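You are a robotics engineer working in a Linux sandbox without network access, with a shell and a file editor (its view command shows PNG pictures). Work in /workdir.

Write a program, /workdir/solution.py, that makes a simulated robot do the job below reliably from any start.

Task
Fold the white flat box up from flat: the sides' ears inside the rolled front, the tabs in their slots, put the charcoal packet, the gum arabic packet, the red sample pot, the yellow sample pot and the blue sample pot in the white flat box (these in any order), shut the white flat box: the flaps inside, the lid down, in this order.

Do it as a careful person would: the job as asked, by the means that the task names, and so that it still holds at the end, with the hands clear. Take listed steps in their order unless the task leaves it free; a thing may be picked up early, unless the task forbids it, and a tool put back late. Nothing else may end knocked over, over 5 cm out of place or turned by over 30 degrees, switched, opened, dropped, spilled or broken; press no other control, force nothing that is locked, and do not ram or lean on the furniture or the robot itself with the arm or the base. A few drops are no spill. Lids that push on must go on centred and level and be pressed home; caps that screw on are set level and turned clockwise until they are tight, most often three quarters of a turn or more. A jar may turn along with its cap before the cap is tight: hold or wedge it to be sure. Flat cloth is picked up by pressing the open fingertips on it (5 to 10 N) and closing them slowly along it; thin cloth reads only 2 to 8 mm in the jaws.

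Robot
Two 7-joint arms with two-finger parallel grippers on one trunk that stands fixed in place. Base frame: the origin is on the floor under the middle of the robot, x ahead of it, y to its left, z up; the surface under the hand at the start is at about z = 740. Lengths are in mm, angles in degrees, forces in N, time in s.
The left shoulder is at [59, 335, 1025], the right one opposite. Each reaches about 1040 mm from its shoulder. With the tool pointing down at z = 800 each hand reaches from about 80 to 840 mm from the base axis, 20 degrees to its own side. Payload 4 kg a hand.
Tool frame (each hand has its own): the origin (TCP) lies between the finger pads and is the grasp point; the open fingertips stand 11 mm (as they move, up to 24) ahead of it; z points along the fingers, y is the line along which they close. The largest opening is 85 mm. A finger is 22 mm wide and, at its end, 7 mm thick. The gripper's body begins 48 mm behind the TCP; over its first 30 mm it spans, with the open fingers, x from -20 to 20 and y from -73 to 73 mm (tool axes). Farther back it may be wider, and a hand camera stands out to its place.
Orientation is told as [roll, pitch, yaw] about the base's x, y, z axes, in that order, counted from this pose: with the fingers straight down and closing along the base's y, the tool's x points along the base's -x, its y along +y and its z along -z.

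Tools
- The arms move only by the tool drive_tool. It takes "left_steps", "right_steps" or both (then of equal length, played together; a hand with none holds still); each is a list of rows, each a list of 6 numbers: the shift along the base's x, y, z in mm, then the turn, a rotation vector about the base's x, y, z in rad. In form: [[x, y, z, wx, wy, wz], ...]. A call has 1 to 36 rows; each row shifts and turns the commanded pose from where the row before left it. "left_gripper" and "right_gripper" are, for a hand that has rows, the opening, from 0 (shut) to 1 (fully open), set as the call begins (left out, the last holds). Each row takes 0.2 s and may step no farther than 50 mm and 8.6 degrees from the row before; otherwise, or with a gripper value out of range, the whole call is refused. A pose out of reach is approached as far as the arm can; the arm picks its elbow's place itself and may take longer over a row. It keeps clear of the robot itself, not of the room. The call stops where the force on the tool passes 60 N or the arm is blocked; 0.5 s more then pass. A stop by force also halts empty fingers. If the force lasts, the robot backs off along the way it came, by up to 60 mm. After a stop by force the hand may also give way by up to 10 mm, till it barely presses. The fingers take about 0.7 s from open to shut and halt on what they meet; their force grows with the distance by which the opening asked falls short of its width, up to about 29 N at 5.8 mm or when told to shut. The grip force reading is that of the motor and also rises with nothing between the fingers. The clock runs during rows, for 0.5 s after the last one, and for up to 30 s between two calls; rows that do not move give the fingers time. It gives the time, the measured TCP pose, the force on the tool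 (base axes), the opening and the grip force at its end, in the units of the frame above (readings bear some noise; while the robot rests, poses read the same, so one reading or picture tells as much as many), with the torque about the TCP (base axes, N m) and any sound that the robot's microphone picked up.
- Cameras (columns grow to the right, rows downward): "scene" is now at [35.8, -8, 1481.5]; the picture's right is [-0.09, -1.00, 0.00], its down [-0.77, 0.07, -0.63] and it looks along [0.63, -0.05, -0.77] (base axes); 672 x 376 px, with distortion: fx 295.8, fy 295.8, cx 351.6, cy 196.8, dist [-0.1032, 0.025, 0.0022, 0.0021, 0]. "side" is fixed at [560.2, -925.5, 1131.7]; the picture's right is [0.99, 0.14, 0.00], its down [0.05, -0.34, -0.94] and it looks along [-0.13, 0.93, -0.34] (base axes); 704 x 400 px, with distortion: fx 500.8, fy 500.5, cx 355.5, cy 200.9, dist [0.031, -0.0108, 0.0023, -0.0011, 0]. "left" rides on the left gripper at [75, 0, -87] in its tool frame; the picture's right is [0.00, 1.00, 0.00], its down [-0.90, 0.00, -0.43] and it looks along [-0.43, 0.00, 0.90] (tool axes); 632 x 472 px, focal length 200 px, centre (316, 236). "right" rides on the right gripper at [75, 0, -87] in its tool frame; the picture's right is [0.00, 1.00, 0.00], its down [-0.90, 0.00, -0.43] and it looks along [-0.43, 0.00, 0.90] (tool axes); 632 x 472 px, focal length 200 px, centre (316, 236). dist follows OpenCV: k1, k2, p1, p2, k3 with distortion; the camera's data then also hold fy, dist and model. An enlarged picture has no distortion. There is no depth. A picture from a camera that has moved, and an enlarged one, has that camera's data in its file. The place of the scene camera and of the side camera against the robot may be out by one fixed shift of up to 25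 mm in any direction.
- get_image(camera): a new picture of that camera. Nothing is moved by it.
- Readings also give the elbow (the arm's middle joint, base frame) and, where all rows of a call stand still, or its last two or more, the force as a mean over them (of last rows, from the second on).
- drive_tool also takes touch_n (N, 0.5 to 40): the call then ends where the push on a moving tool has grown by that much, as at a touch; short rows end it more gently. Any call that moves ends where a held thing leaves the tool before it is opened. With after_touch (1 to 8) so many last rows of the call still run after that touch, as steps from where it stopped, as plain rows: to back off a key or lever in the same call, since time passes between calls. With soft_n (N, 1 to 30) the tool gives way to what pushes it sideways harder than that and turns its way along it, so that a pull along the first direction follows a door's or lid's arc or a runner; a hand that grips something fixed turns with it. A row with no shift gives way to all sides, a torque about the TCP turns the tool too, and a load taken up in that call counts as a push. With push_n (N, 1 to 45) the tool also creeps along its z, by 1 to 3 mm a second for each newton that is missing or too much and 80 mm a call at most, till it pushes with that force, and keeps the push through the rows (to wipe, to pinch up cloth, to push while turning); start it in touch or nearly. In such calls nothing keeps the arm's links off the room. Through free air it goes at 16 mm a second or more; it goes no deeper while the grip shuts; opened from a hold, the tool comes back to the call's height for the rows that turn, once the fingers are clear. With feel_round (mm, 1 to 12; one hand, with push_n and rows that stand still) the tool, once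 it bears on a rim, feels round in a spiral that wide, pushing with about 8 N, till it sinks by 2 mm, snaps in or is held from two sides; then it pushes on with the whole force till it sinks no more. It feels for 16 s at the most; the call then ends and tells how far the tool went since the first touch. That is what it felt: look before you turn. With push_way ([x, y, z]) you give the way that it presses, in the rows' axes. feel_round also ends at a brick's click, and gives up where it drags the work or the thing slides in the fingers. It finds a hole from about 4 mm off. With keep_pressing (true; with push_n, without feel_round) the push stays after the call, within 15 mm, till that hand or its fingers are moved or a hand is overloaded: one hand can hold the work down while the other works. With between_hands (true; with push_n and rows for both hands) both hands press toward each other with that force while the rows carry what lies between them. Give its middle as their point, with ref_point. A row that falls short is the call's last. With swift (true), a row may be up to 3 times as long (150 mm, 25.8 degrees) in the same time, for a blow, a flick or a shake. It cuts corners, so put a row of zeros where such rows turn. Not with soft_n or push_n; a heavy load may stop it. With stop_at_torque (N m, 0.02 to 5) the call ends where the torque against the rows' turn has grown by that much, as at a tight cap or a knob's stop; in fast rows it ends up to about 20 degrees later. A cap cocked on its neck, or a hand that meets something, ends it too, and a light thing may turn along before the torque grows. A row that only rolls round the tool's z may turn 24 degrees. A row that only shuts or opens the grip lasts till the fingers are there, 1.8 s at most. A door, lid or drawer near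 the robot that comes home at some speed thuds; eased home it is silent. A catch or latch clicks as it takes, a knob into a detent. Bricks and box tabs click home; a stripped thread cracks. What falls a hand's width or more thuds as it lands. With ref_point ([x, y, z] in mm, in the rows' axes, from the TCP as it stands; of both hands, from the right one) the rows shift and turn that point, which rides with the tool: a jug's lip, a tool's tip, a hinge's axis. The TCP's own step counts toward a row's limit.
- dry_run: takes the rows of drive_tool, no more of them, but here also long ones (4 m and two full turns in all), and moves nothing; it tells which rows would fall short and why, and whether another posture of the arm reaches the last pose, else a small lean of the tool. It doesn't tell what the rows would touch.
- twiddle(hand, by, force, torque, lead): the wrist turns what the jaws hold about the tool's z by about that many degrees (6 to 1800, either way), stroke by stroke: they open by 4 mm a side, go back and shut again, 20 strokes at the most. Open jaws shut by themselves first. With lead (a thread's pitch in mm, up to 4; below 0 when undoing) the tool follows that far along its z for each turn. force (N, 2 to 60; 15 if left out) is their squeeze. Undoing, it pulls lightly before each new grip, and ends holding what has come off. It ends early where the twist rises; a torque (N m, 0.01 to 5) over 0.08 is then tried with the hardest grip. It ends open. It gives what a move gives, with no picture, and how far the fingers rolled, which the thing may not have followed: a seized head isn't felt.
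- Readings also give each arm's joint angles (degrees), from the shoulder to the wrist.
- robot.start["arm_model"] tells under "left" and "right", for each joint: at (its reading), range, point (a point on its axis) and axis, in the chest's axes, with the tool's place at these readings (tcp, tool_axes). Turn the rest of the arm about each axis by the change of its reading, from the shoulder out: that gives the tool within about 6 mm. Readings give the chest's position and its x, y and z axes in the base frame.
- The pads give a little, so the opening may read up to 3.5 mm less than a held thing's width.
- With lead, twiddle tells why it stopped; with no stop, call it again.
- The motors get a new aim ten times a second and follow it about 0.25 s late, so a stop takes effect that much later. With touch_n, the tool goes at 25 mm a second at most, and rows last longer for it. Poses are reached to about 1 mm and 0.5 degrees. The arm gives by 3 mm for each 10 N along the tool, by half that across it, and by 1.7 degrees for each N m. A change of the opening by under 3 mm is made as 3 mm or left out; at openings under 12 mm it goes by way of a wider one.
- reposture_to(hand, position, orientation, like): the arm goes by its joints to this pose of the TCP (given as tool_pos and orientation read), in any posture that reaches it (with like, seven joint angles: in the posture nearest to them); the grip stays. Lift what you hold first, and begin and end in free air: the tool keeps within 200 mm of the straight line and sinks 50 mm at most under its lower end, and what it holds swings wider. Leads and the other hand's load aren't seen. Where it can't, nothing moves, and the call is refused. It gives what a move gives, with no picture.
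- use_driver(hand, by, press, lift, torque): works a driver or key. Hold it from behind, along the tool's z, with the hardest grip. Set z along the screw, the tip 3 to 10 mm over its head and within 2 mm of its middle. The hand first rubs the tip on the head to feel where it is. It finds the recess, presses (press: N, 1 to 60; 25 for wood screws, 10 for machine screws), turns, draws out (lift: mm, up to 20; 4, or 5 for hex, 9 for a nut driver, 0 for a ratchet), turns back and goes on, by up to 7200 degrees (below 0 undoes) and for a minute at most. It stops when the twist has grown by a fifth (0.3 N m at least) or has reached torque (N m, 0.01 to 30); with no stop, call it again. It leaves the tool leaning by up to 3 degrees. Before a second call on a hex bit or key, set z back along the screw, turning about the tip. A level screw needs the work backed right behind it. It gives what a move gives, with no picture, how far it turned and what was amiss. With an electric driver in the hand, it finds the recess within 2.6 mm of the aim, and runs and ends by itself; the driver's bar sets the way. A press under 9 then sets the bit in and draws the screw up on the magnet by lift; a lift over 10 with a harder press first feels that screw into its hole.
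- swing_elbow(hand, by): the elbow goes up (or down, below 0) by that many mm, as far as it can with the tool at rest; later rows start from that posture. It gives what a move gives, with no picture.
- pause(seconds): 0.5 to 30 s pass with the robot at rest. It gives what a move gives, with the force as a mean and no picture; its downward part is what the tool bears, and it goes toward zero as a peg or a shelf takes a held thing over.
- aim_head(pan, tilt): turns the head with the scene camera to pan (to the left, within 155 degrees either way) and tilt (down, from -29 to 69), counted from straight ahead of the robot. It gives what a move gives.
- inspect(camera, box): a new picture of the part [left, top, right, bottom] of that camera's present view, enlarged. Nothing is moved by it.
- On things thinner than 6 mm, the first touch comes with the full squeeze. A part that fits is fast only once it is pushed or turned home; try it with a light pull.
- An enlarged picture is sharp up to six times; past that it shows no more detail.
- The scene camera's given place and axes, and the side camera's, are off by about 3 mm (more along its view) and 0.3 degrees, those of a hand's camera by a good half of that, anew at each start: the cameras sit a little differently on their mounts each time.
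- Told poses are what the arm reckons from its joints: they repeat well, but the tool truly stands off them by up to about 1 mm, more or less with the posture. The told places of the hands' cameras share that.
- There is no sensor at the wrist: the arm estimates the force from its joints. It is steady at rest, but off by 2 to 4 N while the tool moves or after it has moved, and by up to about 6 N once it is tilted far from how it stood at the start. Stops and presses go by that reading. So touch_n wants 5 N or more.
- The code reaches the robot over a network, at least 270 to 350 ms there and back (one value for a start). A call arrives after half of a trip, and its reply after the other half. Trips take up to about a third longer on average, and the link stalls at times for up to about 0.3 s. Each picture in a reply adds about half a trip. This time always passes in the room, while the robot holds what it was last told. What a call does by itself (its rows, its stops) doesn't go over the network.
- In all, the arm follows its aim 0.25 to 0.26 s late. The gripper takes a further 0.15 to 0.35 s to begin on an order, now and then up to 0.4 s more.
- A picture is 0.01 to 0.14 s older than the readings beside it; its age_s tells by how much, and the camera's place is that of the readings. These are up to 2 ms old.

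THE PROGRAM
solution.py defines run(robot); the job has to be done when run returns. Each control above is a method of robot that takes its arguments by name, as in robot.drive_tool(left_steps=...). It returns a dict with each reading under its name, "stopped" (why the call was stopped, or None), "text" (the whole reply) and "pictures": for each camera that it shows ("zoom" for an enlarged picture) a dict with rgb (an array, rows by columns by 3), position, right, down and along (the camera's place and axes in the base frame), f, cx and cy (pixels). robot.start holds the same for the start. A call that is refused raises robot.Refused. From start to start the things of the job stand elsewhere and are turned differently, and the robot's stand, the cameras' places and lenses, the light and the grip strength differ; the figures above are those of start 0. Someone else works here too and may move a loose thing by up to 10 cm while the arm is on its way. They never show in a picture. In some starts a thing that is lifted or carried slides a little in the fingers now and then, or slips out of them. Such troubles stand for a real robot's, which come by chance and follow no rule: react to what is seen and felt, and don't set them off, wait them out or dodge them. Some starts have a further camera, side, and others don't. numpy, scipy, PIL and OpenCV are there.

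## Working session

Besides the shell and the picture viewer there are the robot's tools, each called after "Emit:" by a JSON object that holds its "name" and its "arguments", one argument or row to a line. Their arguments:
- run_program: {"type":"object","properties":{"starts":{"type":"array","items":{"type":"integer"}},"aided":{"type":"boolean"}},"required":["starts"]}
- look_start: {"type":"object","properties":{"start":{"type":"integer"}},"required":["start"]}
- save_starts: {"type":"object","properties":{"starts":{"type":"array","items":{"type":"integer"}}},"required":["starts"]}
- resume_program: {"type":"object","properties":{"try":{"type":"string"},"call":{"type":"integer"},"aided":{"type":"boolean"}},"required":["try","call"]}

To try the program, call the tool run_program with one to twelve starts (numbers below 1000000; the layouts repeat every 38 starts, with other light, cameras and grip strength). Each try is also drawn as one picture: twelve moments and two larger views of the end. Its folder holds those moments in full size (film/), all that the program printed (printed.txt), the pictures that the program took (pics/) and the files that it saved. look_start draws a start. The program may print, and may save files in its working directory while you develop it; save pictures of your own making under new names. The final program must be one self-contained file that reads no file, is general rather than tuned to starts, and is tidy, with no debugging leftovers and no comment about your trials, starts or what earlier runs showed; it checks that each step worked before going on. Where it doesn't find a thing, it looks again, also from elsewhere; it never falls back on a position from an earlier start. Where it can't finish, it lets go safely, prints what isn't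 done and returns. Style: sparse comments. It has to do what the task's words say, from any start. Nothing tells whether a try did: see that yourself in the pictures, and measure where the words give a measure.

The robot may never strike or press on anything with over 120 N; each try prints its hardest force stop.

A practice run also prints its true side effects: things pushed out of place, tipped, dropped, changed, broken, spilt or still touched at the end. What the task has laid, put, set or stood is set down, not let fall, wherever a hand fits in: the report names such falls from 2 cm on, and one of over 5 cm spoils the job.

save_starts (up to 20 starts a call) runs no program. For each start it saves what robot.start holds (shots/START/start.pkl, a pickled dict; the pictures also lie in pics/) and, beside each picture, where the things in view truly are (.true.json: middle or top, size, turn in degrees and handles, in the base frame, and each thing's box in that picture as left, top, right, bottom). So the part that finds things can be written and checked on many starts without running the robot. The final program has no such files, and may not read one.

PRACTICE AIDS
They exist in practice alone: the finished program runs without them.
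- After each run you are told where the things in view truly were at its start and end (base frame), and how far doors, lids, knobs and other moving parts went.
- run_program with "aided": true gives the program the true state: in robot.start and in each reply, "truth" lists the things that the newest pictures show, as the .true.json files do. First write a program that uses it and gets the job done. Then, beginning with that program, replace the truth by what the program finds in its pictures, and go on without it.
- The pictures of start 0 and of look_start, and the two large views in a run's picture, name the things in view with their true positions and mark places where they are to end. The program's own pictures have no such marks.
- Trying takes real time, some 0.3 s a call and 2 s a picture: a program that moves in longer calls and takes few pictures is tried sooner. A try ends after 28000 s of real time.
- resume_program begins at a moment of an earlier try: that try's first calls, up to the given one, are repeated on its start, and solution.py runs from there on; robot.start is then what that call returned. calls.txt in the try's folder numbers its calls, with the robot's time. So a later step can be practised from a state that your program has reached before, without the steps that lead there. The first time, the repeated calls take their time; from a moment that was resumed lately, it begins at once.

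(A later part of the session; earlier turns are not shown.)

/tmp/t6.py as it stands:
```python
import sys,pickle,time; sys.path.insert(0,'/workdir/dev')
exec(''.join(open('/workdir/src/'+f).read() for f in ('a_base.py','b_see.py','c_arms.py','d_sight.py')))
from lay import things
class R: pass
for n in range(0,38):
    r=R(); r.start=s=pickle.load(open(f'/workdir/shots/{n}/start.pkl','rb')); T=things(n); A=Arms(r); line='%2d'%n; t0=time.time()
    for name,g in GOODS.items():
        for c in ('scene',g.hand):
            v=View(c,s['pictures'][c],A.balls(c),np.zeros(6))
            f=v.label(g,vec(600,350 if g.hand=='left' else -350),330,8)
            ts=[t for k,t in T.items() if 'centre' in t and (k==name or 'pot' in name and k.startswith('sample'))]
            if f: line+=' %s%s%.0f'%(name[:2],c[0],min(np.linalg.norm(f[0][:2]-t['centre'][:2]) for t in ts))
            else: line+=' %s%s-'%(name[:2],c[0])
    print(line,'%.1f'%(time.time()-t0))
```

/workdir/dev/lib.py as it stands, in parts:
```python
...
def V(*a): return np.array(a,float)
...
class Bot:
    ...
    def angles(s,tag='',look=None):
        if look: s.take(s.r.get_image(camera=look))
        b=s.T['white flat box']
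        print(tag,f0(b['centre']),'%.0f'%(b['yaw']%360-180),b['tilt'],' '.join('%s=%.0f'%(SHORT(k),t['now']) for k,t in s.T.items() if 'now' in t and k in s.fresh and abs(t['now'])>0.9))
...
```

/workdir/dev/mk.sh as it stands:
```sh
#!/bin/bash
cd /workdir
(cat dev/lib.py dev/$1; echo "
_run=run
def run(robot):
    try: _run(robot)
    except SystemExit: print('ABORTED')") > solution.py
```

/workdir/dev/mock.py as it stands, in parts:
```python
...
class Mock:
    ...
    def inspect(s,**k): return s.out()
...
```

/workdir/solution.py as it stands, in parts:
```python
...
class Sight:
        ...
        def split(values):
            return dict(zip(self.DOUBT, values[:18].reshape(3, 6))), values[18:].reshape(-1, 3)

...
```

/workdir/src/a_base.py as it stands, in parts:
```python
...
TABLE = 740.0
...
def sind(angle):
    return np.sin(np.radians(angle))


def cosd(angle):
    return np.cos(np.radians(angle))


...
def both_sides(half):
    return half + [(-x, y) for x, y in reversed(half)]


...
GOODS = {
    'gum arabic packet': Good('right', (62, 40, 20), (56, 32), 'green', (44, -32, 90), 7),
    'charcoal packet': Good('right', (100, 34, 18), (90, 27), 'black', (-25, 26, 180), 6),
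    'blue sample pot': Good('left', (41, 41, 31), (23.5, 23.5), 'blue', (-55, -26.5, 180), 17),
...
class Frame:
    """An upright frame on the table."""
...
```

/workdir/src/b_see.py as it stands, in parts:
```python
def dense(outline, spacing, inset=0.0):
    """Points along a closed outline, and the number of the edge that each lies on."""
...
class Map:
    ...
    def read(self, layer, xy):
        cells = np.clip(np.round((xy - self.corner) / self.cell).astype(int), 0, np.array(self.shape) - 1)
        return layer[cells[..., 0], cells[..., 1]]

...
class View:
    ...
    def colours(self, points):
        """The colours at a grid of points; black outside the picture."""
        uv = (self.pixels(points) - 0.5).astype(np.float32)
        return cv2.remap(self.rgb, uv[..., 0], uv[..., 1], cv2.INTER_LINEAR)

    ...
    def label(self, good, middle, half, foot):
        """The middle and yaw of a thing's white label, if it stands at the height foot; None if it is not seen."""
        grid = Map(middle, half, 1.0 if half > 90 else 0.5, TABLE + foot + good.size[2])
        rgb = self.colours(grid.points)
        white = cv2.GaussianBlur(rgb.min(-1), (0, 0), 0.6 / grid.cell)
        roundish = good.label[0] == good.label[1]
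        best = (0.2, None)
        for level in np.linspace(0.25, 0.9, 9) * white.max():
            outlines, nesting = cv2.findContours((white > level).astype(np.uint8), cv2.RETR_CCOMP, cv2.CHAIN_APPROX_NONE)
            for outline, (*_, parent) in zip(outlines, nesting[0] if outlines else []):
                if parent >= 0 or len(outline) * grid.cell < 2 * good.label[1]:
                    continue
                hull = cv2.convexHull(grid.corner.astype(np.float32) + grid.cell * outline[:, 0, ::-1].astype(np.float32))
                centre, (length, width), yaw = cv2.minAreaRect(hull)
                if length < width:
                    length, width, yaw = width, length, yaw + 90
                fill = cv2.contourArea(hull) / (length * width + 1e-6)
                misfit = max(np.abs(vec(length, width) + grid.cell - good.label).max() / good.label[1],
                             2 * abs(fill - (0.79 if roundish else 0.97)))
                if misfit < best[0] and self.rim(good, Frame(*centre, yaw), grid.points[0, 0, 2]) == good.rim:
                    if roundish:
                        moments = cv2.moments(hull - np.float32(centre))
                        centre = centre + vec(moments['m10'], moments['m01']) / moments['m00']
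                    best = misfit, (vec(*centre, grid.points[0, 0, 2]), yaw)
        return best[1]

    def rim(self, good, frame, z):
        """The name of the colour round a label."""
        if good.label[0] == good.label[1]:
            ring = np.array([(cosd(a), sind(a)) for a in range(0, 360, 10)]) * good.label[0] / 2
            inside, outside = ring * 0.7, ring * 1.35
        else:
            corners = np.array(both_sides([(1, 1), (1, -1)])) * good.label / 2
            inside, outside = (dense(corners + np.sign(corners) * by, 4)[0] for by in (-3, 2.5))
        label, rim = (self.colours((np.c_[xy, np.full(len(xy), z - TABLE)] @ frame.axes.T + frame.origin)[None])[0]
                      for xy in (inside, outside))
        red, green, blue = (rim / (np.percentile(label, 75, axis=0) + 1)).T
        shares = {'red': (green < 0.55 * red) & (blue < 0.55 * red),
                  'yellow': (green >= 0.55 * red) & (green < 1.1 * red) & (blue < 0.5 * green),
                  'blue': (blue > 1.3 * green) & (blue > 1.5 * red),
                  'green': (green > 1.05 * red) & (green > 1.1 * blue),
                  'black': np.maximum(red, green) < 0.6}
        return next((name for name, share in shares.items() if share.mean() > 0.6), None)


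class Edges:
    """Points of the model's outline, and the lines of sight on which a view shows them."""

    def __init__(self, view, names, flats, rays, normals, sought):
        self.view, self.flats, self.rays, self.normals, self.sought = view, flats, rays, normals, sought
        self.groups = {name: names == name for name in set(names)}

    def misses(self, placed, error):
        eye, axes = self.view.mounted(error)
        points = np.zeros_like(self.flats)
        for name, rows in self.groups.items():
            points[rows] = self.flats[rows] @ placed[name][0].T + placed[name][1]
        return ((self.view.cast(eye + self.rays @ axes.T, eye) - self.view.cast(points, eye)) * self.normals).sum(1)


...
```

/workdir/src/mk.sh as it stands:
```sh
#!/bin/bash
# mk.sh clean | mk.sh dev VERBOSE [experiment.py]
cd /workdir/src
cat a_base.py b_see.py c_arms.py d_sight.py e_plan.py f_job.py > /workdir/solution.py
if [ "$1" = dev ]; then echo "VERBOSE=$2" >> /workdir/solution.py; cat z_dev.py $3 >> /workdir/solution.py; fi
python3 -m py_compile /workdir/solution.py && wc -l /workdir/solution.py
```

```bash
cd /workdir/src; python3 - <<'E'
s=open('a_base.py').read()
s=s.replace("'green', (44","'dark', (44").replace("'black', (-25","'dark', (-25")
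open('a_base.py','w').write(s)
s=open('b_see.py').read()
a=s.index('    def rim(self'); b=s.index('class Edges:')
s=s[:a]+'''    def rimmed(self, good, frame, z):
        """Whether what lies round a label has the colour of this thing."""
        def ring(by):
            if good.label[0] == good.label[1]:
                xy = np.array([(cosd(a), sind(a)) for a in range(0, 360, 10)]) * (good.label[0] / 2 + 1.4 * by)
            else:
                xy = dense(np.array(both_sides([(1, 1), (1, -1)])) * good.label / 2, 4)[0]
                xy = xy * (1 + 2 * by / np.array(good.label))
            return self.colours((np.c_[xy, np.full(len(xy), z - TABLE)] @ frame.axes.T + frame.origin)[None])[0]

        red, green, blue = (np.minimum(ring(2), ring(3.5)) / (np.percentile(ring(-3), 75, axis=0) + 1)).T
        return {'red': (green < 0.55 * red) & (blue < 0.55 * red),
                'yellow': (green >= 0.55 * red) & (green < 1.15 * red) & (blue < 0.52 * green),
                'blue': (blue > 1.3 * green) & (blue > 1.5 * red),
                'dark': red < 0.66}[good.rim].mean() > 0.6


'''+s[b:]
s=s.replace("self.rim(good, Frame(*centre, yaw), grid.points[0, 0, 2]) == good.rim","self.rimmed(good, Frame(*centre, yaw), grid.points[0, 0, 2])")
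open('b_see.py','w').write(s)
E
python3 /tmp/t6.py | awk '{for(i=2;i<=NF;i++) if ($i ~ /-$/) c[$i]++} END{for(k in c) print k,c[k]}' | sort | tr '\n' ' '
cat > /workdir/dev/mock2.py <<'E'
import sys,pickle,numpy as np
sys.path.insert(0,'/workdir/dev')
src=open('/workdir/dev/mock.py').read().split('spec=')[0]; exec(src)
n=int(sys.argv[1]); M=Mock(n); M.start['truth']=None; M.st['truth']=None
M.inspect=lambda camera,box:dict(M.st,pictures={'zoom':M.start['pictures'][camera]})
g={}; exec(open('/workdir/solution.py').read(),g); g['VERBOSE']=0
J=g['Job']; S=g['Sight']; A=g['Arms']; V=g['View']
S.locate=lambda s,v,b:(b,1); S.angle=lambda s,v,b,c,a:b.angles[c]
def fg(s,names):
    for k in names: s.goods.setdefault(k,g['Frame'](*{'gu':(569,-459,-25),'ch':(614,-364,-25),'bl':(485,344,0),'ye':(565,340,0),'re':(644,337,0)}[k[:2]]))
J.find_goods=fg
V.label=lambda s,good,m,h,f:(m+(0,0,f+good.size[2]),-25)
w0=A.width
def width(s,h):
    import inspect; f=inspect.stack()[1]
    return {'pinch':f.frame.f_locals.get('thickness'),'pick':f.frame.f_locals.get('width')}.get(f.function) or w0(s,h)
A.width=width
import os; os.chdir('/tmp'); g['run'](M)
E
./mk.sh dev 1; python3 /workdir/dev/mock2.py 36
```

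```text
bls- 5 chr- 9 chs- 2 gur- 4 gus- 5 rel- 6 res- 6 yel- 1 yes- 11 1382 /workdir/solution.py
[17 t3] raise the near side (551 45 -4) 
   pry off -7.0 tries 1
   near side 82 
[35 t31] raise the far side (551 45 -4) 
   pry off -7.0 tries 1
   far side 82 
[54 t60] turn the far front ear in (551 45 -4) 
   far front ear 86 
[61 t70] turn the near front ear in (551 45 -4) 
   near front ear 86 
[68 t81] bend the top of the front (551 45 -4) 
   pry off -7.0 tries 1
   top 66 
[98 t127] roll the front and click its tabs home (551 45 -4) 
   front 90 
[120 t162] turn the far back ear in (551 45 -4) 
   far back ear 86 
[132 t176] turn the near back ear in (551 45 -4) 
   near back ear 86 
[146 t194] fold the lid's far wing up (551 45 -4) 
   pry off -7.0 tries 1
   far wing 92 
[166 t224] fold the lid's near wing up (551 45 -4) 
   pry off -7.0 tries 1
   near wing 50 
[186 t252] fold the lid's flap up (551 45 -4) 
   pry off -7.0 tries 1
   flap 92 
[207 t281] put the gum arabic packet in the box (551 45 -4) 
   sight gum arabic packet 8.0 (569.0 -459.0 -25.0) None
[220 t299] put the charcoal packet in the box (551 45 -4) 
   sight charcoal packet 8.0 (614.0 -364.0 -25.0) None
[234 t318] put the blue sample pot in the box (551 45 -4) 
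   sight blue sample pot 8.0 (485.0 344.0 -25.0) None
[247 t335] put the red sample pot in the box (551 45 -4) 
   sight red sample pot 8.0 (644.0 337.0 -25.0) None
[260 t352] put the yellow sample pot in the box (551 45 -4) 
   sight yellow sample pot 8.0 (565.0 340.0 -25.0) None
[274 t370] shut (551 45 -4) 
   lid 90 
The box is folded, packed and shut.
```

Emit:
{"name": "run_program", "arguments": {
  "starts": [36,30,25],
  "aided": true
}}

```text
start 36: the program ran to its end; ended at 588 s after 311 calls; force stops 0; side effects: none; picture: runs/044_start36/film.png
truly, at the start (base frame, mm): white flat box middle [551.0, 45.0, 741.0], turned 176.0 degrees; charcoal packet middle [614.0, -364.0, 757.0], turned -25.0 degrees; white flat box inside top [551.0, 43.0, 743.0], turned 176.0 degrees; gum arabic packet middle [569.0, -459.0, 758.0], turned -25.0 degrees; sample pot middle [644.0, 337.0, 763.0], turned -93.0 degrees; sample pot middle [565.0, 340.0, 763.0], turned -93.0 degrees; sample pot middle [485.0, 344.0, 763.0], turned -93.0 degrees; white flat box inner wall middle [563.0, 204.0, 741.0], turned to -0.0 degrees (shut 90.0, open 0.0); white flat box right front ear middle [445.0, 156.0, 741.0], turned to -0.0 degrees (shut 90.0, open 0.0); white flat box wall top middle [561.0, 176.0, 741.0], turned to -0.0 degrees (shut 90.0, open 0.0); white flat box front wall middle [559.0, 147.0, 741.0], turned to -0.0 degrees (shut 90.0, open 0.0); jar board middle [565.0, 340.0, 744.0], turned -93.0 degrees; white flat box right lid wing middle [433.0, -149.0, 741.0], turned to 0.0 degrees (shut 90.0, open 0.0); white flat box right back ear middle [430.0, -48.0, 741.0], turned to 0.0 degrees (shut 90.0, open 0.0); white flat box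 lid middle [537.0, -154.0, 741.0], turned to 0.0 degrees (shut 90.0, open 0.0); white flat box back wall middle [544.0, -57.0, 741.0], turned to -0.0 degrees (shut 90.0, open 0.0)
truly, at the end (base frame, mm): white flat box middle [544.0, 51.0, 741.0], turned 176.0 degrees; charcoal packet middle [519.0, 77.0, 752.0], turned -4.0 degrees; white flat box inside top [544.0, 49.0, 743.0], turned 176.0 degrees; gum arabic packet middle [585.0, 18.0, 753.0], turned -95.0 degrees; sample pot middle [537.0, 26.0, 758.0], turned -97.0 degrees; sample pot middle [601.0, 72.0, 758.0], turned -98.0 degrees; sample pot middle [488.0, 30.0, 758.0], turned -99.0 degrees; jar board middle [565.0, 340.0, 744.0], turned -93.0 degrees; white flat box wall top middle [550.0, 124.0, 793.0], turned to 81.9 degrees (shut 90.0, open 0.0); white flat box front wall middle [550.0, 128.0, 767.0], turned to 89.5 degrees (shut 90.0, open 0.0); white flat box inner wall middle [549.0, 121.0, 768.0], turned to 97.2 degrees (shut 90.0, open 0.0); white flat box lid flap middle [549.0, 117.0, 765.0], turned to 90.3 degrees (shut 90.0, open 0.0); white flat box left front ear middle [609.0, 120.0, 767.0], turned to 89.6 degrees (shut 90.0, open 0.0); white flat box right front ear middle [490.0, 129.0, 767.0], turned to 89.6 degrees (shut 90.0, open 0.0); white flat box back wall middle [538.0, -25.0, 767.0], turned to 90.5 degrees (shut 90.0, open 0.0); white flat box lid middle [544.0, 47.0, 789.0], turned to 92.2 degrees (shut 90.0, open 0.0)
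truly, parts that move: white flat box inner wall turns from 90 (shut) to 0 (open) degrees: -0 at the start, -1.2 to 108.7 on the way, 97.2 at the end; white flat box right front ear turns from 90 (shut) to 0 (open) degrees: -0 at the start, -53.7 to 158 on the way, 89.6 at the end; white flat box wall top turns from 90 (shut) to 0 (open) degrees: -0 at the start, -0 to 119.3 on the way, 81.9 at the end; white flat box front wall turns from 90 (shut) to 0 (open) degrees: -0 at the start, -0 to 90.9 on the way, 89.5 at the end; white flat box right lid wing turns from 90 (shut) to 0 (open) degrees: 0 at the start, 0 to 101.4 on the way, 87.9 at the end; white flat box right back ear turns from 90 (shut) to 0 (open) degrees: 0 at the start, -53.7 to 161 on the way, 86.7 at the end; white flat box lid turns from 90 (shut) to 0 (open) degrees: 0 at the start, -0.6 to 92.2 on the way, 92.2 at the end; white flat box back wall turns from 90 (shut) to 0 (open) degrees: -0 at the start, -0.4 to 90.5 on the way, 90.5 at the end
89 Ffe=90 Fbe=85
     #286 l e(0 -0 0) F(1 -0 -1) w40.7 front=90 top=82 inner=97 Ns=89 Nfe=90 Fs=89 Ffe=90 Fbe=85
     #287 l e(0 0 1) F(1 0 2) w40.7 front=90 top=82 inner=97 Ns=89 Nfe=90 Fs=89 Ffe=90 Fbe=85
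     #288 l e(0 -0 0) F(2 -0 1) w46.3 front=90 top=82 inner=97 Ns=89 Nfe=90 Fs=89 Ffe=90 Fbe=85
     #289 l e(0 -0 0) F(2 -1 -1) w46.3 front=90 top=82 inner=97 flap=90 Nfe=90 Fs=89 Fw=92 Ffe=90 Fbe=85
[291 t534] shut (543 52 -5) front=90 top=82 inner=97 flap=90 Ns=89 Nw=51 Nfe=90 Nbe=87 Fs=89 Fw=92 Ffe=90 Fbe=85 j7 (-116 -36) elb (330 382 1343) (304 -383 1364)
   look 292 (542.7 51.8 -4.9) err (-0.3 0.8 0.1) share 0.71 0.1s
     #293 l e(0 -1 -1) F(1 0 0) w0.0 front=90 top=82 inner=97 flap=90 Ns=89 Nfe=90 Nbe=87 Fs=89 Ffe=90
     #294 l e(4 -2 12) F(2 -1 20) w0.0 front=90 top=82 inner=97 flap=90 Ns=89 Nfe=90 Nbe=87 Fs=89 Ffe=90
     #295 r e(-1 1 0) F(3 -2 2) w39.2 front=90 top=82 inner=97 flap=90 Ns=89 Nfe=90 Fw=92 Ffe=90
     #296 r e(-1 -0 1) F(1 -3 1) w2.8 front=90 top=82 inner=97 flap=90 Ns=89 Nfe=90 Fw=92 Ffe=90
     #297 r e(-1 1 2) F(2 -0 3) w2.8 front=90 top=82 inner=97 lid=16 flap=61 Ns=89 Nfe=90 Fw=92 Ffe=90
     #298 r e(0 1 1) F(4 1 1) w85.3 front=90 top=82 inner=97 Ns=89 Nfe=90 Nbe=87 Fs=89 Ffe=90 Fbe=86
     #299 r e(-1 1 2) F(2 -1 1) w0.0 front=90 top=82 inner=97 flap=75 Ns=89 Nfe=90 Fs=89 Ffe=90
     #300 r e(-1 1 1) F(3 0 4) w0.0 front=90 top=82 inner=97 lid=33 flap=75 Nw=51 Nfe=90 Fw=92 Ffe=90
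     #301 r e(-0 0 2) F(3 -2 1) w85.3 front=90 top=82 inner=97 lid=32 flap=75 Ns=89 Nw=51 Nfe=90 Ffe=90
     #302 r e(-4 1 1) F(-5 -1 4) w85.5 front=90 top=82 inner=97 lid=33 flap=75 Ns=89 Nw=91 Nfe=90 Ffe=90
     #303 r e(-3 -2 1) F(-2 -4 5) w85.5 front=90 top=82 inner=97 lid=54 flap=75 Ns=89 Nw=94 Nfe=90 Ffe=90
     #304 r e(-0 -0 2) F(2 -2 6) w85.3 front=90 top=82 inner=97 lid=55 flap=75 Nw=87 Nfe=90 Fw=92 Ffe=90
     #305 r e(-1 0 2) F(2 -1 6) w85.3 front=90 top=82 inner=97 lid=78 flap=102 Nw=87 Nfe=90 Fw=92 Ffe=90
     #306 l e(-0 -2 -1) F(1 -0 0) w0.0 front=90 top=82 inner=97 back=90 lid=78 flap=97 Nw=87 Nfe=90 Fw=92
     #307 r e(0 -0 5) F(1 -1 10) w85.3 front=90 top=82 inner=97 lid=92 flap=90 Nw=88 Nfe=90 Fw=92 Ffe=90
     #308 r e(-0 0 2) F(2 0 2) w85.3 front=90 top=82 inner=97 lid=92 flap=90 Nw=88 Nfe=90 Fw=92 Ffe=90
     #309 r e(-1 0 1) F(3 0 3) w85.3 front=90 top=82 inner=97 back=90 lid=92 flap=90 Nfe=90 Ffe=90
   look 311 (544.5 50.9 -4.2) err (0.5 -0.1 -0.2) share 0.65 0.1s
   lid 94 (true 92)
The box is folded, packed and shut.

start 30: the program ran to its end; ended at 301 s after 146 calls; force stops 0; side effects: none; picture: runs/044_start30/film.png
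truly, at the start (base frame, mm): white flat box middle [666.0, 120.0, 741.0], turned 176.0 degrees; charcoal packet middle [677.0, -263.0, 757.0], turned -94.0 degrees; white flat box inside top [666.0, 118.0, 743.0], turned 176.0 degrees; gum arabic packet middle [572.0, -255.0, 758.0], turned -94.0 degrees; sample pot middle [710.0, 490.0, 763.0], turned -72.0 degrees; sample pot middle [634.0, 465.0, 763.0], turned -72.0 degrees; sample pot middle [558.0, 439.0, 763.0], turned -72.0 degrees; white flat box right lid wing middle [548.0, -75.0, 741.0], turned to 0.0 degrees (shut 90.0, open 0.0); white flat box right back ear middle [545.0, 27.0, 741.0], turned to 0.0 degrees (shut 90.0, open 0.0); white flat box right front ear middle [560.0, 230.0, 741.0], turned to -0.0 degrees (shut 90.0, open 0.0); jar board middle [634.0, 465.0, 744.0], turned -72.0 degrees; white flat box lid middle [652.0, -79.0, 741.0], turned to 0.0 degrees (shut 90.0, open 0.0); white flat box right side middle [552.0, 128.0, 741.0], turned to 0.0 degrees (shut 90.0, open 0.0); white flat box inner wall middle [678.0, 279.0, 741.0], turned to -0.0 degrees (shut 90.0, open 0.0); white flat box back wall middle [659.0, 18.0, 741.0], turned to -0.0 degrees (shut 90.0, open 0.0); white flat box lid flap middle [645.0, -171.0, 741.0], turned to 0.0 degrees (shut 90.0, open 0.0)
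truly, at the end (base frame, mm): white flat box middle [586.0, 148.0, 741.0], turned -178.0 degrees; charcoal packet middle [677.0, -263.0, 757.0], turned -94.0 degrees; white flat box inside top [586.0, 146.0, 743.0], turned -178.0 degrees; gum arabic packet middle [572.0, -255.0, 758.0], turned -94.0 degrees; sample pot middle [710.0, 490.0, 763.0], turned -72.0 degrees; sample pot middle [634.0, 465.0, 763.0], turned -72.0 degrees; sample pot middle [558.0, 439.0, 763.0], turned -72.0 degrees; white flat box back wall middle [589.0, 46.0, 742.0], turned to 0.0 degrees (shut 90.0, open 0.0); white flat box left side middle [678.0, 151.0, 767.0], turned to 82.3 degrees (shut 90.0, open 0.0); white flat box inner wall middle [583.0, 233.0, 801.0], turned to 34.7 degrees (shut 90.0, open 0.0); white flat box right side middle [493.0, 145.0, 767.0], turned to 81.0 degrees (shut 90.0, open 0.0); white flat box left back ear middle [697.0, 55.0, 765.0], turned to -34.3 degrees (shut 90.0, open 0.0); white flat box right back ear middle [481.0, 47.0, 764.0], turned to -31.6 degrees (shut 90.0, open 0.0); white flat box left front ear middle [647.0, 225.0, 771.0], turned to 86.0 degrees (shut 90.0, open 0.0); white flat box right front ear middle [519.0, 220.0, 771.0], turned to 86.8 degrees (shut 90.0, open 0.0); white flat box wall top middle [582.0, 255.0, 784.0], turned to 61.4 degrees (shut 90.0, open 0.0)
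truly, parts that move: white flat box right lid wing turns from 90 (shut) to 0 (open) degrees: 0 at the start, 0 to 0 on the way, 0 at the end; white flat box right back ear turns from 90 (shut) to 0 (open) degrees: 0 at the start, -43.7 to 0.3 on the way, -31.6 at the end; white flat box right front ear turns from 90 (shut) to 0 (open) degrees: -0 at the start, -43.7 to 161.4 on the way, 86.8 at the end; white flat box lid turns from 90 (shut) to 0 (open) degrees: 0 at the start, -0.6 to 0 on the way, -0 at the end; white flat box right side turns from 90 (shut) to 0 (open) degrees: 0 at the start, 0 to 151.8 on the way, 81 at the end; white flat box inner wall turns from 90 (shut) to 0 (open) degrees: -0 at the start, -1.2 to 63.4 on the way, 34.7 at the end; white flat box back wall turns from 90 (shut) to 0 (open) degrees: -0 at the start, -0.6 to 0.5 on the way, 0 at the end; white flat box lid flap turns from 90 (shut) to 0 (open) degrees: 0 at the start, 0 to 0 on the way, 0 at the end
0) F(1 -2 0) w84.8 front=17 top=61 inner=2 Ns=81 Nfe=83 Nbe=-32 Fs=82 Ffe=86
     #115 l e(-0 1 0) F(0 2 -2) w85.3 front=47 top=61 inner=1 Ns=81 Nfe=83 Nbe=-32 Fs=82 Ffe=86
     #116 l e(0 3 2) F(-1 5 1) w85.3 front=87 top=58 inner=1 Ns=81 Nfe=94 Nbe=-32 Fs=82 Ffe=93
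     #117 l e(0 1 1) F(-0 1 1) w42.4 front=89 top=57 inner=1 Ns=82 Nfe=96 Nbe=-32 Fs=82 Ffe=96
     #118 l e(-1 2 1) F(0 2 5) w36.7 front=91 top=78 inner=9 Ns=87 Nfe=99 Nbe=-32 Fs=87 Ffe=99
     #119 l e(-0 0 3) F(2 2 1) w32.7 front=91 top=98 inner=13 Ns=91 Nfe=93 Nbe=-32 Fs=91 Ffe=93
     #120 l e(0 0 2) F(-0 2 5) w32.7 front=91 top=98 inner=14 Ns=91 Nfe=93 Nbe=-32 Fs=91 Ffe=93
     #121 l e(1 1 2) F(-1 4 7) w26.7 front=91 top=98 inner=40 Ns=91 Nfe=92 Nbe=-32 Fs=91 Ffe=92
     #122 l e(2 2 4) F(-2 2 1) w25.7 front=90 top=99 inner=51 Ns=91 Nfe=92 Nbe=-32 Fs=91 Ffe=92
     #123 l e(2 3 4) F(-1 4 6) w25.7 front=90 top=99 inner=51 Ns=91 Nfe=91 Nbe=-32 Fs=91 Ffe=91
     #124 l e(2 3 4) F(1 6 8) w25.1 front=90 top=99 inner=57 Ns=91 Nfe=91 Nbe=-32 Fs=91 Ffe=91
     #125 l e(2 0 5) F(1 3 8) w24.3 front=90 top=98 inner=59 Ns=91 Nfe=90 Nbe=-32 Fs=91 Ffe=90
     #126 l e(2 -1 5) F(2 0 9) w23.2 front=89 top=97 inner=62 Ns=91 Nfe=90 Nbe=-32 Fs=91 Ffe=90
     #127 l e(2 -8 6) F(3 -8 7) w22.7 front=89 top=96 inner=63 Ns=91 Nfe=90 Nbe=-32 Fs=91 Ffe=90
     #128 l e(3 -9 6) F(2 -2 -0) w34.3 front=89 top=97 inner=54 Ns=91 Nfe=90 Nbe=-32 Fs=91 Ffe=90
     #129 l e(-0 1 1) F(1 0 0) w34.0 front=52 top=62 inner=35 Ns=81 Nfe=87 Nbe=-32 Fs=82 Fbe=-34
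   look 131 (587.7 151.5 2.1) err (-0.3 0.5 0.1) share 0.30 0.3s
   look 134 (587.6 151.5 2.1) err (-0.4 0.5 0.1) share 0.29 0.3s
     #135 l e(-0 0 1) F(1 -0 0) w34.0 front=52 inner=35 Ns=81 Nfe=87 Nbe=-32 Fs=82 Ffe=86 Fbe=-34
   look 139 (588.3 151.6 2.0) err (0.3 0.6 0.0) share 0.33 0.3s
     #140 l e(-0 -1 -0) F(0 1 0) w34.0 front=52 inner=35 Ns=81 Nfe=87 Nbe=-32 Fs=82 Ffe=86 Fbe=-34
Stopped: the box is not where it can be seen. Not done: fold the box, pack the box, shut the box
     #142 l e(-0 -0 -0) F(2 1 -1) w42.1 front=52 inner=35 Ns=81 Nfe=87 Nbe=-32 Fs=82 Ffe=86 Fbe=-34
     #143 l e(-1 -1 0) F(0 -2 0) w42.1 front=52 inner=35 Ns=81 Nfe=87 Nbe=-32 Fs=82 Ffe=86 Fbe=-34
     #144 r e(0 2 -3) F(-1 3 30) w26.5 front=52 inner=35 Ns=81 Nfe=87 Nbe=-32 Fs=82 Ffe=86 Fbe=-34
     #145 r e(-6 -5 -78) F(-2 0 0) w18.9 front=51 inner=35 Ns=81 Nfe=87 Nbe=-32 Fs=82 Ffe=86 Fbe=-34
     #146 r e(-1 -0 -0) F(0 0 0) w18.9 top=61 inner=35 Ns=81 Nfe=87 Nbe=-32 Fs=82 Ffe=86 Fbe=-34

start 25: the program ran to its end; ended at 593 s after 323 calls; force stops 0; side effects: none; picture: runs/044_start25/film.png
truly, at the start (base frame, mm): white flat box middle [558.0, -58.0, 741.0], turned 154.0 degrees; charcoal packet middle [608.0, -454.0, 757.0], turned -82.0 degrees; white flat box inside top [557.0, -59.0, 743.0], turned 154.0 degrees; gum arabic packet middle [504.0, -469.0, 758.0], turned -82.0 degrees; sample pot middle [622.0, 235.0, 763.0], turned -133.0 degrees; sample pot middle [563.0, 289.0, 763.0], turned -133.0 degrees; sample pot middle [504.0, 343.0, 763.0], turned -133.0 degrees; jar board middle [563.0, 289.0, 744.0], turned -133.0 degrees; white flat box right front ear middle [499.0, 84.0, 741.0], turned to -0.0 degrees (shut 90.0, open 0.0);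 white flat box lid middle [471.0, -237.0, 741.0], turned to 0.0 degrees (shut 90.0, open 0.0); white flat box inner wall middle [627.0, 86.0, 741.0], turned to -0.0 degrees (shut 90.0, open 0.0); white flat box left lid wing middle [563.0, -285.0, 741.0], turned to 0.0 degrees (shut 90.0, open 0.0); white flat box wall top middle [615.0, 60.0, 741.0], turned to -0.0 degrees (shut 90.0, open 0.0); white flat box back wall middle [513.0, -150.0, 741.0], turned to -0.0 degrees (shut 90.0, open 0.0); white flat box lid flap middle [431.0, -320.0, 741.0], turned to 0.0 degrees (shut 90.0, open 0.0); white flat box front wall middle [602.0, 34.0, 741.0], turned to -0.0 degrees (shut 90.0, open 0.0)
truly, at the end (base frame, mm): white flat box middle [511.0, -35.0, 741.0], turned -179.0 degrees; charcoal packet middle [486.0, -8.0, 752.0], turned 1.0 degrees; white flat box inside top [511.0, -36.0, 743.0], turned -179.0 degrees; gum arabic packet middle [556.0, -64.0, 753.0], turned -89.0 degrees; sample pot middle [507.0, -60.0, 758.0], turned -122.0 degrees; sample pot middle [567.0, -8.0, 758.0], turned -127.0 degrees; sample pot middle [458.0, -60.0, 758.0], turned -133.0 degrees; white flat box wall top middle [510.0, 39.0, 793.0], turned to 82.7 degrees (shut 90.0, open 0.0); jar board middle [563.0, 289.0, 744.0], turned -133.0 degrees; white flat box front wall middle [510.0, 42.0, 767.0], turned to 89.5 degrees (shut 90.0, open 0.0); white flat box inner wall middle [510.0, 35.0, 768.0], turned to 96.4 degrees (shut 90.0, open 0.0); white flat box lid flap middle [510.0, 31.0, 765.0], turned to 91.1 degrees (shut 90.0, open 0.0); white flat box left front ear middle [570.0, 40.0, 767.0], turned to 89.6 degrees (shut 90.0, open 0.0); white flat box right front ear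 middle [450.0, 38.0, 767.0], turned to 89.6 degrees (shut 90.0, open 0.0); white flat box back wall middle [513.0, -111.0, 767.0], turned to 90.5 degrees (shut 90.0, open 0.0); white flat box lid middle [511.0, -39.0, 789.0], turned to 92.2 degrees (shut 90.0, open 0.0)
truly, parts that move: white flat box right front ear turns from 90 (shut) to 0 (open) degrees: -0 at the start, -75.8 to 158.1 on the way, 89.6 at the end; white flat box lid turns from 90 (shut) to 0 (open) degrees: 0 at the start, -0.6 to 92.2 on the way, 92.2 at the end; white flat box inner wall turns from 90 (shut) to 0 (open) degrees: -0 at the start, -1.3 to 108.5 on the way, 96.4 at the end; white flat box left lid wing turns from 90 (shut) to 0 (open) degrees: 0 at the start, 0 to 172 on the way, 91.6 at the end; white flat box wall top turns from 90 (shut) to 0 (open) degrees: -0 at the start, -0 to 120.8 on the way, 82.7 at the end; white flat box back wall turns from 90 (shut) to 0 (open) degrees: -0 at the start, -0.4 to 90.5 on the way, 90.5 at the end; white flat box lid flap turns from 90 (shut) to 0 (open) degrees: 0 at the start, 0 to 172 on the way, 91.1 at the end; white flat box front wall turns from 90 (shut) to 0 (open) degrees: -0 at the start, -0 to 91.3 on the way, 89.5 at the end
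90 Fbe=86
     #298 l e(1 0 -1) F(-1 0 -0) w40.4 front=90 top=83 inner=97 Ns=90 Nfe=90 Fs=89 Ffe=90 Fbe=86
     #299 l e(1 -0 2) F(-1 1 4) w40.4 front=90 top=83 inner=97 Ns=90 Nfe=90 Fs=89 Ffe=90 Fbe=86
     #300 l e(1 -0 2) F(-1 0 0) w46.0 front=90 top=83 inner=97 Ns=90 Nfe=90 Fs=89 Ffe=90 Fbe=86
     #301 l e(0 -1 -0) F(-1 1 -2) w46.0 front=90 top=83 inner=97 flap=91 Nfe=90 Fs=89 Fw=92 Ffe=90 Fbe=86
[303 t541] shut (510 -33 0) front=90 top=83 inner=97 flap=91 Ns=90 Nw=50 Nfe=90 Nbe=87 Fs=89 Fw=92 Ffe=90 Fbe=86 j7 (-132 -22) elb (318 341 1357) (278 -425 1372)
   look 304 (509.6 -32.9 0.2) err (-0.4 1.1 0.2) share 0.89 0.1s
     #305 l e(-1 -1 -1) F(-1 2 -2) w0.0 front=90 top=83 inner=97 flap=91 Ns=90 Nfe=90 Nbe=87 Fs=89 Ffe=90
     #306 l e(3 -2 12) F(-1 3 20) w0.0 front=90 top=83 inner=96 flap=91 Ns=90 Nfe=90 Nbe=87 Fs=89 Ffe=90
     #307 r e(0 1 -0) F(0 1 1) w39.2 front=90 top=83 inner=96 flap=91 Ns=90 Nfe=90 Fw=92 Ffe=90
     #308 r e(-0 -0 0) F(-1 -2 2) w2.8 front=90 top=83 inner=96 flap=91 Ns=90 Nfe=90 Fw=92 Ffe=90
     #309 r e(-0 0 0) F(-0 -0 1) w2.8 front=90 top=83 inner=96 lid=16 flap=62 Ns=90 Nfe=90 Fw=92 Ffe=90
     #310 r e(-0 1 0) F(0 3 -1) w85.2 front=90 top=83 inner=96 Ns=90 Nfe=90 Nbe=87 Fs=89 Ffe=90 Fbe=86
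     #311 r e(0 2 1) F(1 -2 -0) w0.0 front=90 top=83 inner=96 flap=77 Ns=90 Nfe=90 Fs=89 Ffe=90
     #312 r e(1 1 0) F(2 -2 1) w0.0 front=90 top=83 inner=96 lid=33 flap=77 Nw=50 Nfe=90 Fw=92 Ffe=90
     #313 r e(0 0 1) F(3 -3 1) w85.2 front=90 top=83 inner=96 lid=32 flap=77 Ns=90 Nw=50 Nfe=90 Ffe=90
     #314 r e(-4 1 -0) F(-4 -3 0) w85.2 front=90 top=83 inner=96 lid=33 flap=77 Ns=90 Nw=94 Nfe=90 Ffe=90
     #315 r e(-1 -1 0) F(-2 -6 1) w85.6 front=90 top=83 inner=96 lid=55 flap=77 Ns=90 Nw=99 Nfe=90 Ffe=90
     #316 r e(0 1 1) F(3 -2 2) w84.8 front=90 top=83 inner=96 lid=56 flap=77 Nw=87 Nfe=90 Fw=92 Ffe=90
     #317 r e(-0 1 1) F(1 -2 3) w85.2 front=90 top=83 inner=96 lid=80 flap=100 Nw=88 Nfe=90 Fw=92 Ffe=90
     #318 l e(-0 -1 -0) F(-1 1 -2) w0.0 front=90 top=83 inner=96 lid=80 flap=97 Nw=88 Nfe=90 Fw=92 Ffe=90
     #319 r e(1 0 5) F(1 -5 12) w85.6 front=90 top=83 inner=96 lid=92 flap=91 Nw=88 Nfe=90 Fw=92 Ffe=90
     #320 r e(0 1 1) F(1 -1 -2) w84.8 front=90 top=83 inner=96 lid=92 flap=91 Nw=88 Nfe=90 Fw=92 Ffe=90
     #321 r e(0 1 0) F(2 -0 -0) w84.8 front=90 top=83 inner=96 back=90 lid=92 flap=91 Nfe=90 Ffe=90
   look 323 (510.8 -34.8 1.0) err (-0.2 0.2 0.0) share 0.73 0.1s
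   lid 91 (true 92)
The box is folded, packed and shut.
```

```bash
cd /workdir; ls runs | tail -4; for s in 36 25; do echo "=== $s"; grep -v '^     #' runs/044_start$s/printed.txt | cut -c1-110 | grep -v 'look .*share 0.[6-9]\|look .*share 1' | grep -v 'shift the box' ; done
```

```text
043_start36
044_start25
044_start30
044_start36
=== 36
[19 t41] raise the near side (551 45 -4)  j7 (-25 50) elb (311 319 1362) (358 -458 1293)
   pry off -3.4 tries 1
   near side 81 (true 81)
[37 t76] raise the far side (556 45 -6) Ns=81 Nfe=-28 Nbe=-28 j7 (-130 45) elb (283 234 1368) (421 -393 1232)
   pry off -4.9 tries 1
   far side 83 (true 82)
[56 t110] turn the far front ear in (549 44 -5) Ns=81 Nfe=-28 Nbe=-28 Fs=82 Ffe=-33 Fbe=-33 j7 (-113 44) elb (
   far front ear 87 (true 87)
[63 t123] turn the near front ear in (549 45 -5) Ns=81 Nfe=-28 Nbe=-28 Fs=82 Ffe=87 Fbe=-33 j7 (-109 44) elb (
   near front ear 86 (true 84)
[70 t136] bend the top of the front (550 45 -5) Ns=82 Nfe=84 Nbe=-28 Fs=82 Ffe=87 Fbe=-33 j7 (-118 44) elb (29
   pry off 0.3 tries 1
   look 91 (546.6 44.1 -4.9) err (0.6 0.1 0.1) share 0.59 0.2s
   look 95 (546.9 44.0 -4.9) err (0.9 -0.0 0.1) share 0.52 0.1s
   top 62 (true 60)
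[100 t192] roll the front and click its tabs home (547 44 -5) front=1 top=60 inner=1 Ns=82 Nfe=82 Nbe=-28 Fs=8
   look 121 (547.9 44.7 -4.7) err (0.9 -0.3 0.3) share 0.56 0.2s
   front 88 (true 89)
   FAILED ATTEMPT roll the front and click its tabs home
   ! 134 heard: click, click
   front 88 (true 90)
[139 t276] turn the far back ear in (548 45 -5) front=90 top=80 inner=99 Ns=89 Nfe=90 Nbe=-28 Fs=89 Ffe=90 Fbe
   far back ear 86 (true 86)
[151 t292] turn the near back ear in (547 44 -5) front=90 top=81 inner=99 Ns=89 Nfe=90 Nbe=-28 Fs=89 Ffe=90 Fb
   look 152 (546.3 44.2 -4.7) err (-0.7 0.2 0.3) share 0.59 0.2s
   near back ear 86 (true 87)
[161 t310] fold the lid's far wing up (547 44 -5) front=90 top=81 inner=98 Ns=89 Nfe=90 Nbe=87 Fs=89 Ffe=90 Fb
   look 165 (546.1 44.5 -4.4) err (-0.9 0.5 0.6) share 0.59 0.2s
   look 170 (546.1 44.4 -4.4) err (-0.9 0.4 0.6) share 0.58 0.2s
   pry off -2.5 tries 1
   far wing 92 (true 92)
[181 t343] fold the lid's near wing up (548 44 -5) front=90 top=81 inner=98 Ns=89 Nfe=90 Nbe=87 Fs=89 Fw=92 Ff
   look 185 (546.6 45.5 -4.6) err (-0.4 0.5 0.4) share 0.58 0.2s
   look 190 (546.6 45.4 -4.5) err (-0.4 0.4 0.5) share 0.49 0.2s
   pry off -5.0 tries 1
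   near wing 51 (true 51)
[201 t377] fold the lid's flap up (542 47 -4) front=90 top=81 inner=98 Ns=89 Nw=51 Nfe=90 Nbe=87 Fs=89 Fw=92 F
   look 210 (541.9 47.9 -4.4) err (-1.1 -0.1 -0.4) share 0.59 0.2s
   pry off -1.5 tries 1
   flap 92 (true 90)
[224 t419] put the gum arabic packet in the box (543 46 -4) front=90 top=82 inner=98 flap=90 Ns=89 Nw=51 Nfe=9
   sight gum arabic packet 8.0 (570.1 -459.9 155.0) err (1.1 -0.9) yaw -25.0 foot 8.0
[237 t443] put the charcoal packet in the box (542 48 -4) front=90 top=82 inner=98 flap=90 Ns=89 Nw=51 Nfe=90 
   sight charcoal packet 8.0 (614.8 -364.8 154.7) err (0.8 -0.8) yaw -25.0 foot 8.0
[251 t468] put the blue sample pot in the box (542 48 -4) front=90 top=82 inner=97 flap=90 Ns=89 Nw=51 Nfe=90 
   sight blue sample pot 8.0 (484.1 344.3 45.0) err (-0.9 0.3) yaw -93.0 foot 8.0
[264 t488] put the red sample pot in the box (543 52 -5) front=90 top=82 inner=97 flap=90 Ns=89 Nw=51 Nfe=90 N
   sight red sample pot 8.0 (644.0 336.6 45.0) err (-0.0 -0.4) yaw -93.0 foot 8.0
[277 t508] put the yellow sample pot in the box (543 52 -5) front=90 top=82 inner=97 flap=90 Ns=89 Nw=51 Nfe=9
   sight yellow sample pot 8.0 (564.1 340.5 45.0) err (-0.9 0.5) yaw -93.0 foot 8.0
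[291 t534] shut (543 52 -5) front=90 top=82 inner=97 flap=90 Ns=89 Nw=51 Nfe=90 Nbe=87 Fs=89 Fw=92 Ffe=90 Fbe=
   lid 94 (true 92)
The box is folded, packed and shut.
=== 25
[19 t39] raise the near side (557 -57 -26)  j7 (-25 15) elb (311 320 1362) (287 -533 1315)
   pry off -3.1 tries 1
   near side 84 (true 83)
[47 t88] raise the far side (514 -41 -2) Ns=84 Nfe=-36 Nbe=-36 j7 (-148 26) elb (302 208 1347) (213 -601 1309)
   pry off -4.6 tries 1
   far side 82 (true 82)
[65 t121] turn the far front ear in (512 -39 -0) Ns=83 Nfe=-36 Nbe=-36 Fs=82 Ffe=-34 Fbe=-34 j7 (-128 35) elb 
   far front ear 88 (true 88)
[72 t133] turn the near front ear in (513 -38 0) Ns=83 Nfe=-36 Nbe=-36 Fs=82 Ffe=88 Fbe=-34 j7 (-128 35) elb (
   near front ear 86 (true 85)
[79 t146] bend the top of the front (513 -37 0) Ns=84 Nfe=85 Nbe=-36 Fs=82 Ffe=88 Fbe=-34 j7 (-141 35) elb (29
   pry off 0.6 tries 1
   top 64 (true 62)
[109 t201] roll the front and click its tabs home (512 -38 0) front=1 top=62 inner=1 Ns=84 Nfe=82 Nbe=-36 Fs=8
   front 88 (true 89)
   FAILED ATTEMPT roll the front and click its tabs home
   ! 144 heard: click, click
   front 89 (true 90)
[151 t284] turn the far back ear in (512 -37 0) front=90 top=82 inner=98 Ns=89 Nfe=90 Nbe=-36 Fs=89 Ffe=90 Fbe
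   far back ear 87 (true 86)
[163 t300] turn the near back ear in (511 -39 0) front=90 top=82 inner=98 Ns=89 Nfe=90 Nbe=-36 Fs=89 Ffe=90 Fb
   near back ear 86 (true 88)
[173 t318] fold the lid's far wing up (510 -39 1) front=90 top=82 inner=97 Ns=90 Nfe=90 Nbe=88 Fs=89 Ffe=90 Fb
   pry off -3.4 tries 1
   far wing 92 (true 92)
[193 t352] fold the lid's near wing up (512 -37 0) front=90 top=82 inner=97 Ns=90 Nfe=90 Nbe=87 Fs=89 Fw=92 Ff
   pry off -2.5 tries 1
   near wing 51 (true 50)
[213 t384] fold the lid's flap up (507 -35 0) front=90 top=82 inner=97 Ns=90 Nw=50 Nfe=90 Nbe=87 Fs=89 Fw=92 F
   pry off -1.3 tries 1
   flap 92 (true 91)
[236 t426] put the gum arabic packet in the box (508 -37 0) front=90 top=82 inner=97 flap=91 Ns=90 Nw=50 Nfe=9
   sight gum arabic packet 8.0 (503.8 -469.3 98.0) err (-0.2 -0.3) yaw -82.0 foot 8.0
[249 t448] put the charcoal packet in the box (507 -36 0) front=90 top=83 inner=97 flap=91 Ns=90 Nw=50 Nfe=90 
   sight charcoal packet 8.0 (607.3 -454.4 98.4) err (-0.7 -0.4) yaw -82.0 foot 8.0
[263 t474] put the blue sample pot in the box (510 -35 0) front=90 top=83 inner=97 flap=91 Ns=90 Nw=50 Nfe=90 
   sight blue sample pot 8.0 (503.3 343.7 135.0) err (-0.7 0.7) yaw -133.0 foot 8.0
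[276 t494] put the red sample pot in the box (509 -33 0) front=90 top=83 inner=97 flap=91 Ns=90 Nw=50 Nfe=90 N
   sight red sample pot 8.0 (621.1 235.6 90.0) err (-0.9 0.6) yaw -133.0 foot 8.0
[289 t515] put the yellow sample pot in the box (510 -32 0) front=90 top=83 inner=97 flap=91 Ns=90 Nw=50 Nfe=9
   sight yellow sample pot 8.0 (562.3 289.8 90.0) err (-0.7 0.8) yaw -133.0 foot 8.0
[303 t541] shut (510 -33 0) front=90 top=83 inner=97 flap=91 Ns=90 Nw=50 Nfe=90 Nbe=87 Fs=89 Fw=92 Ffe=90 Fbe=
   lid 91 (true 92)
The box is folded, packed and shut.
```

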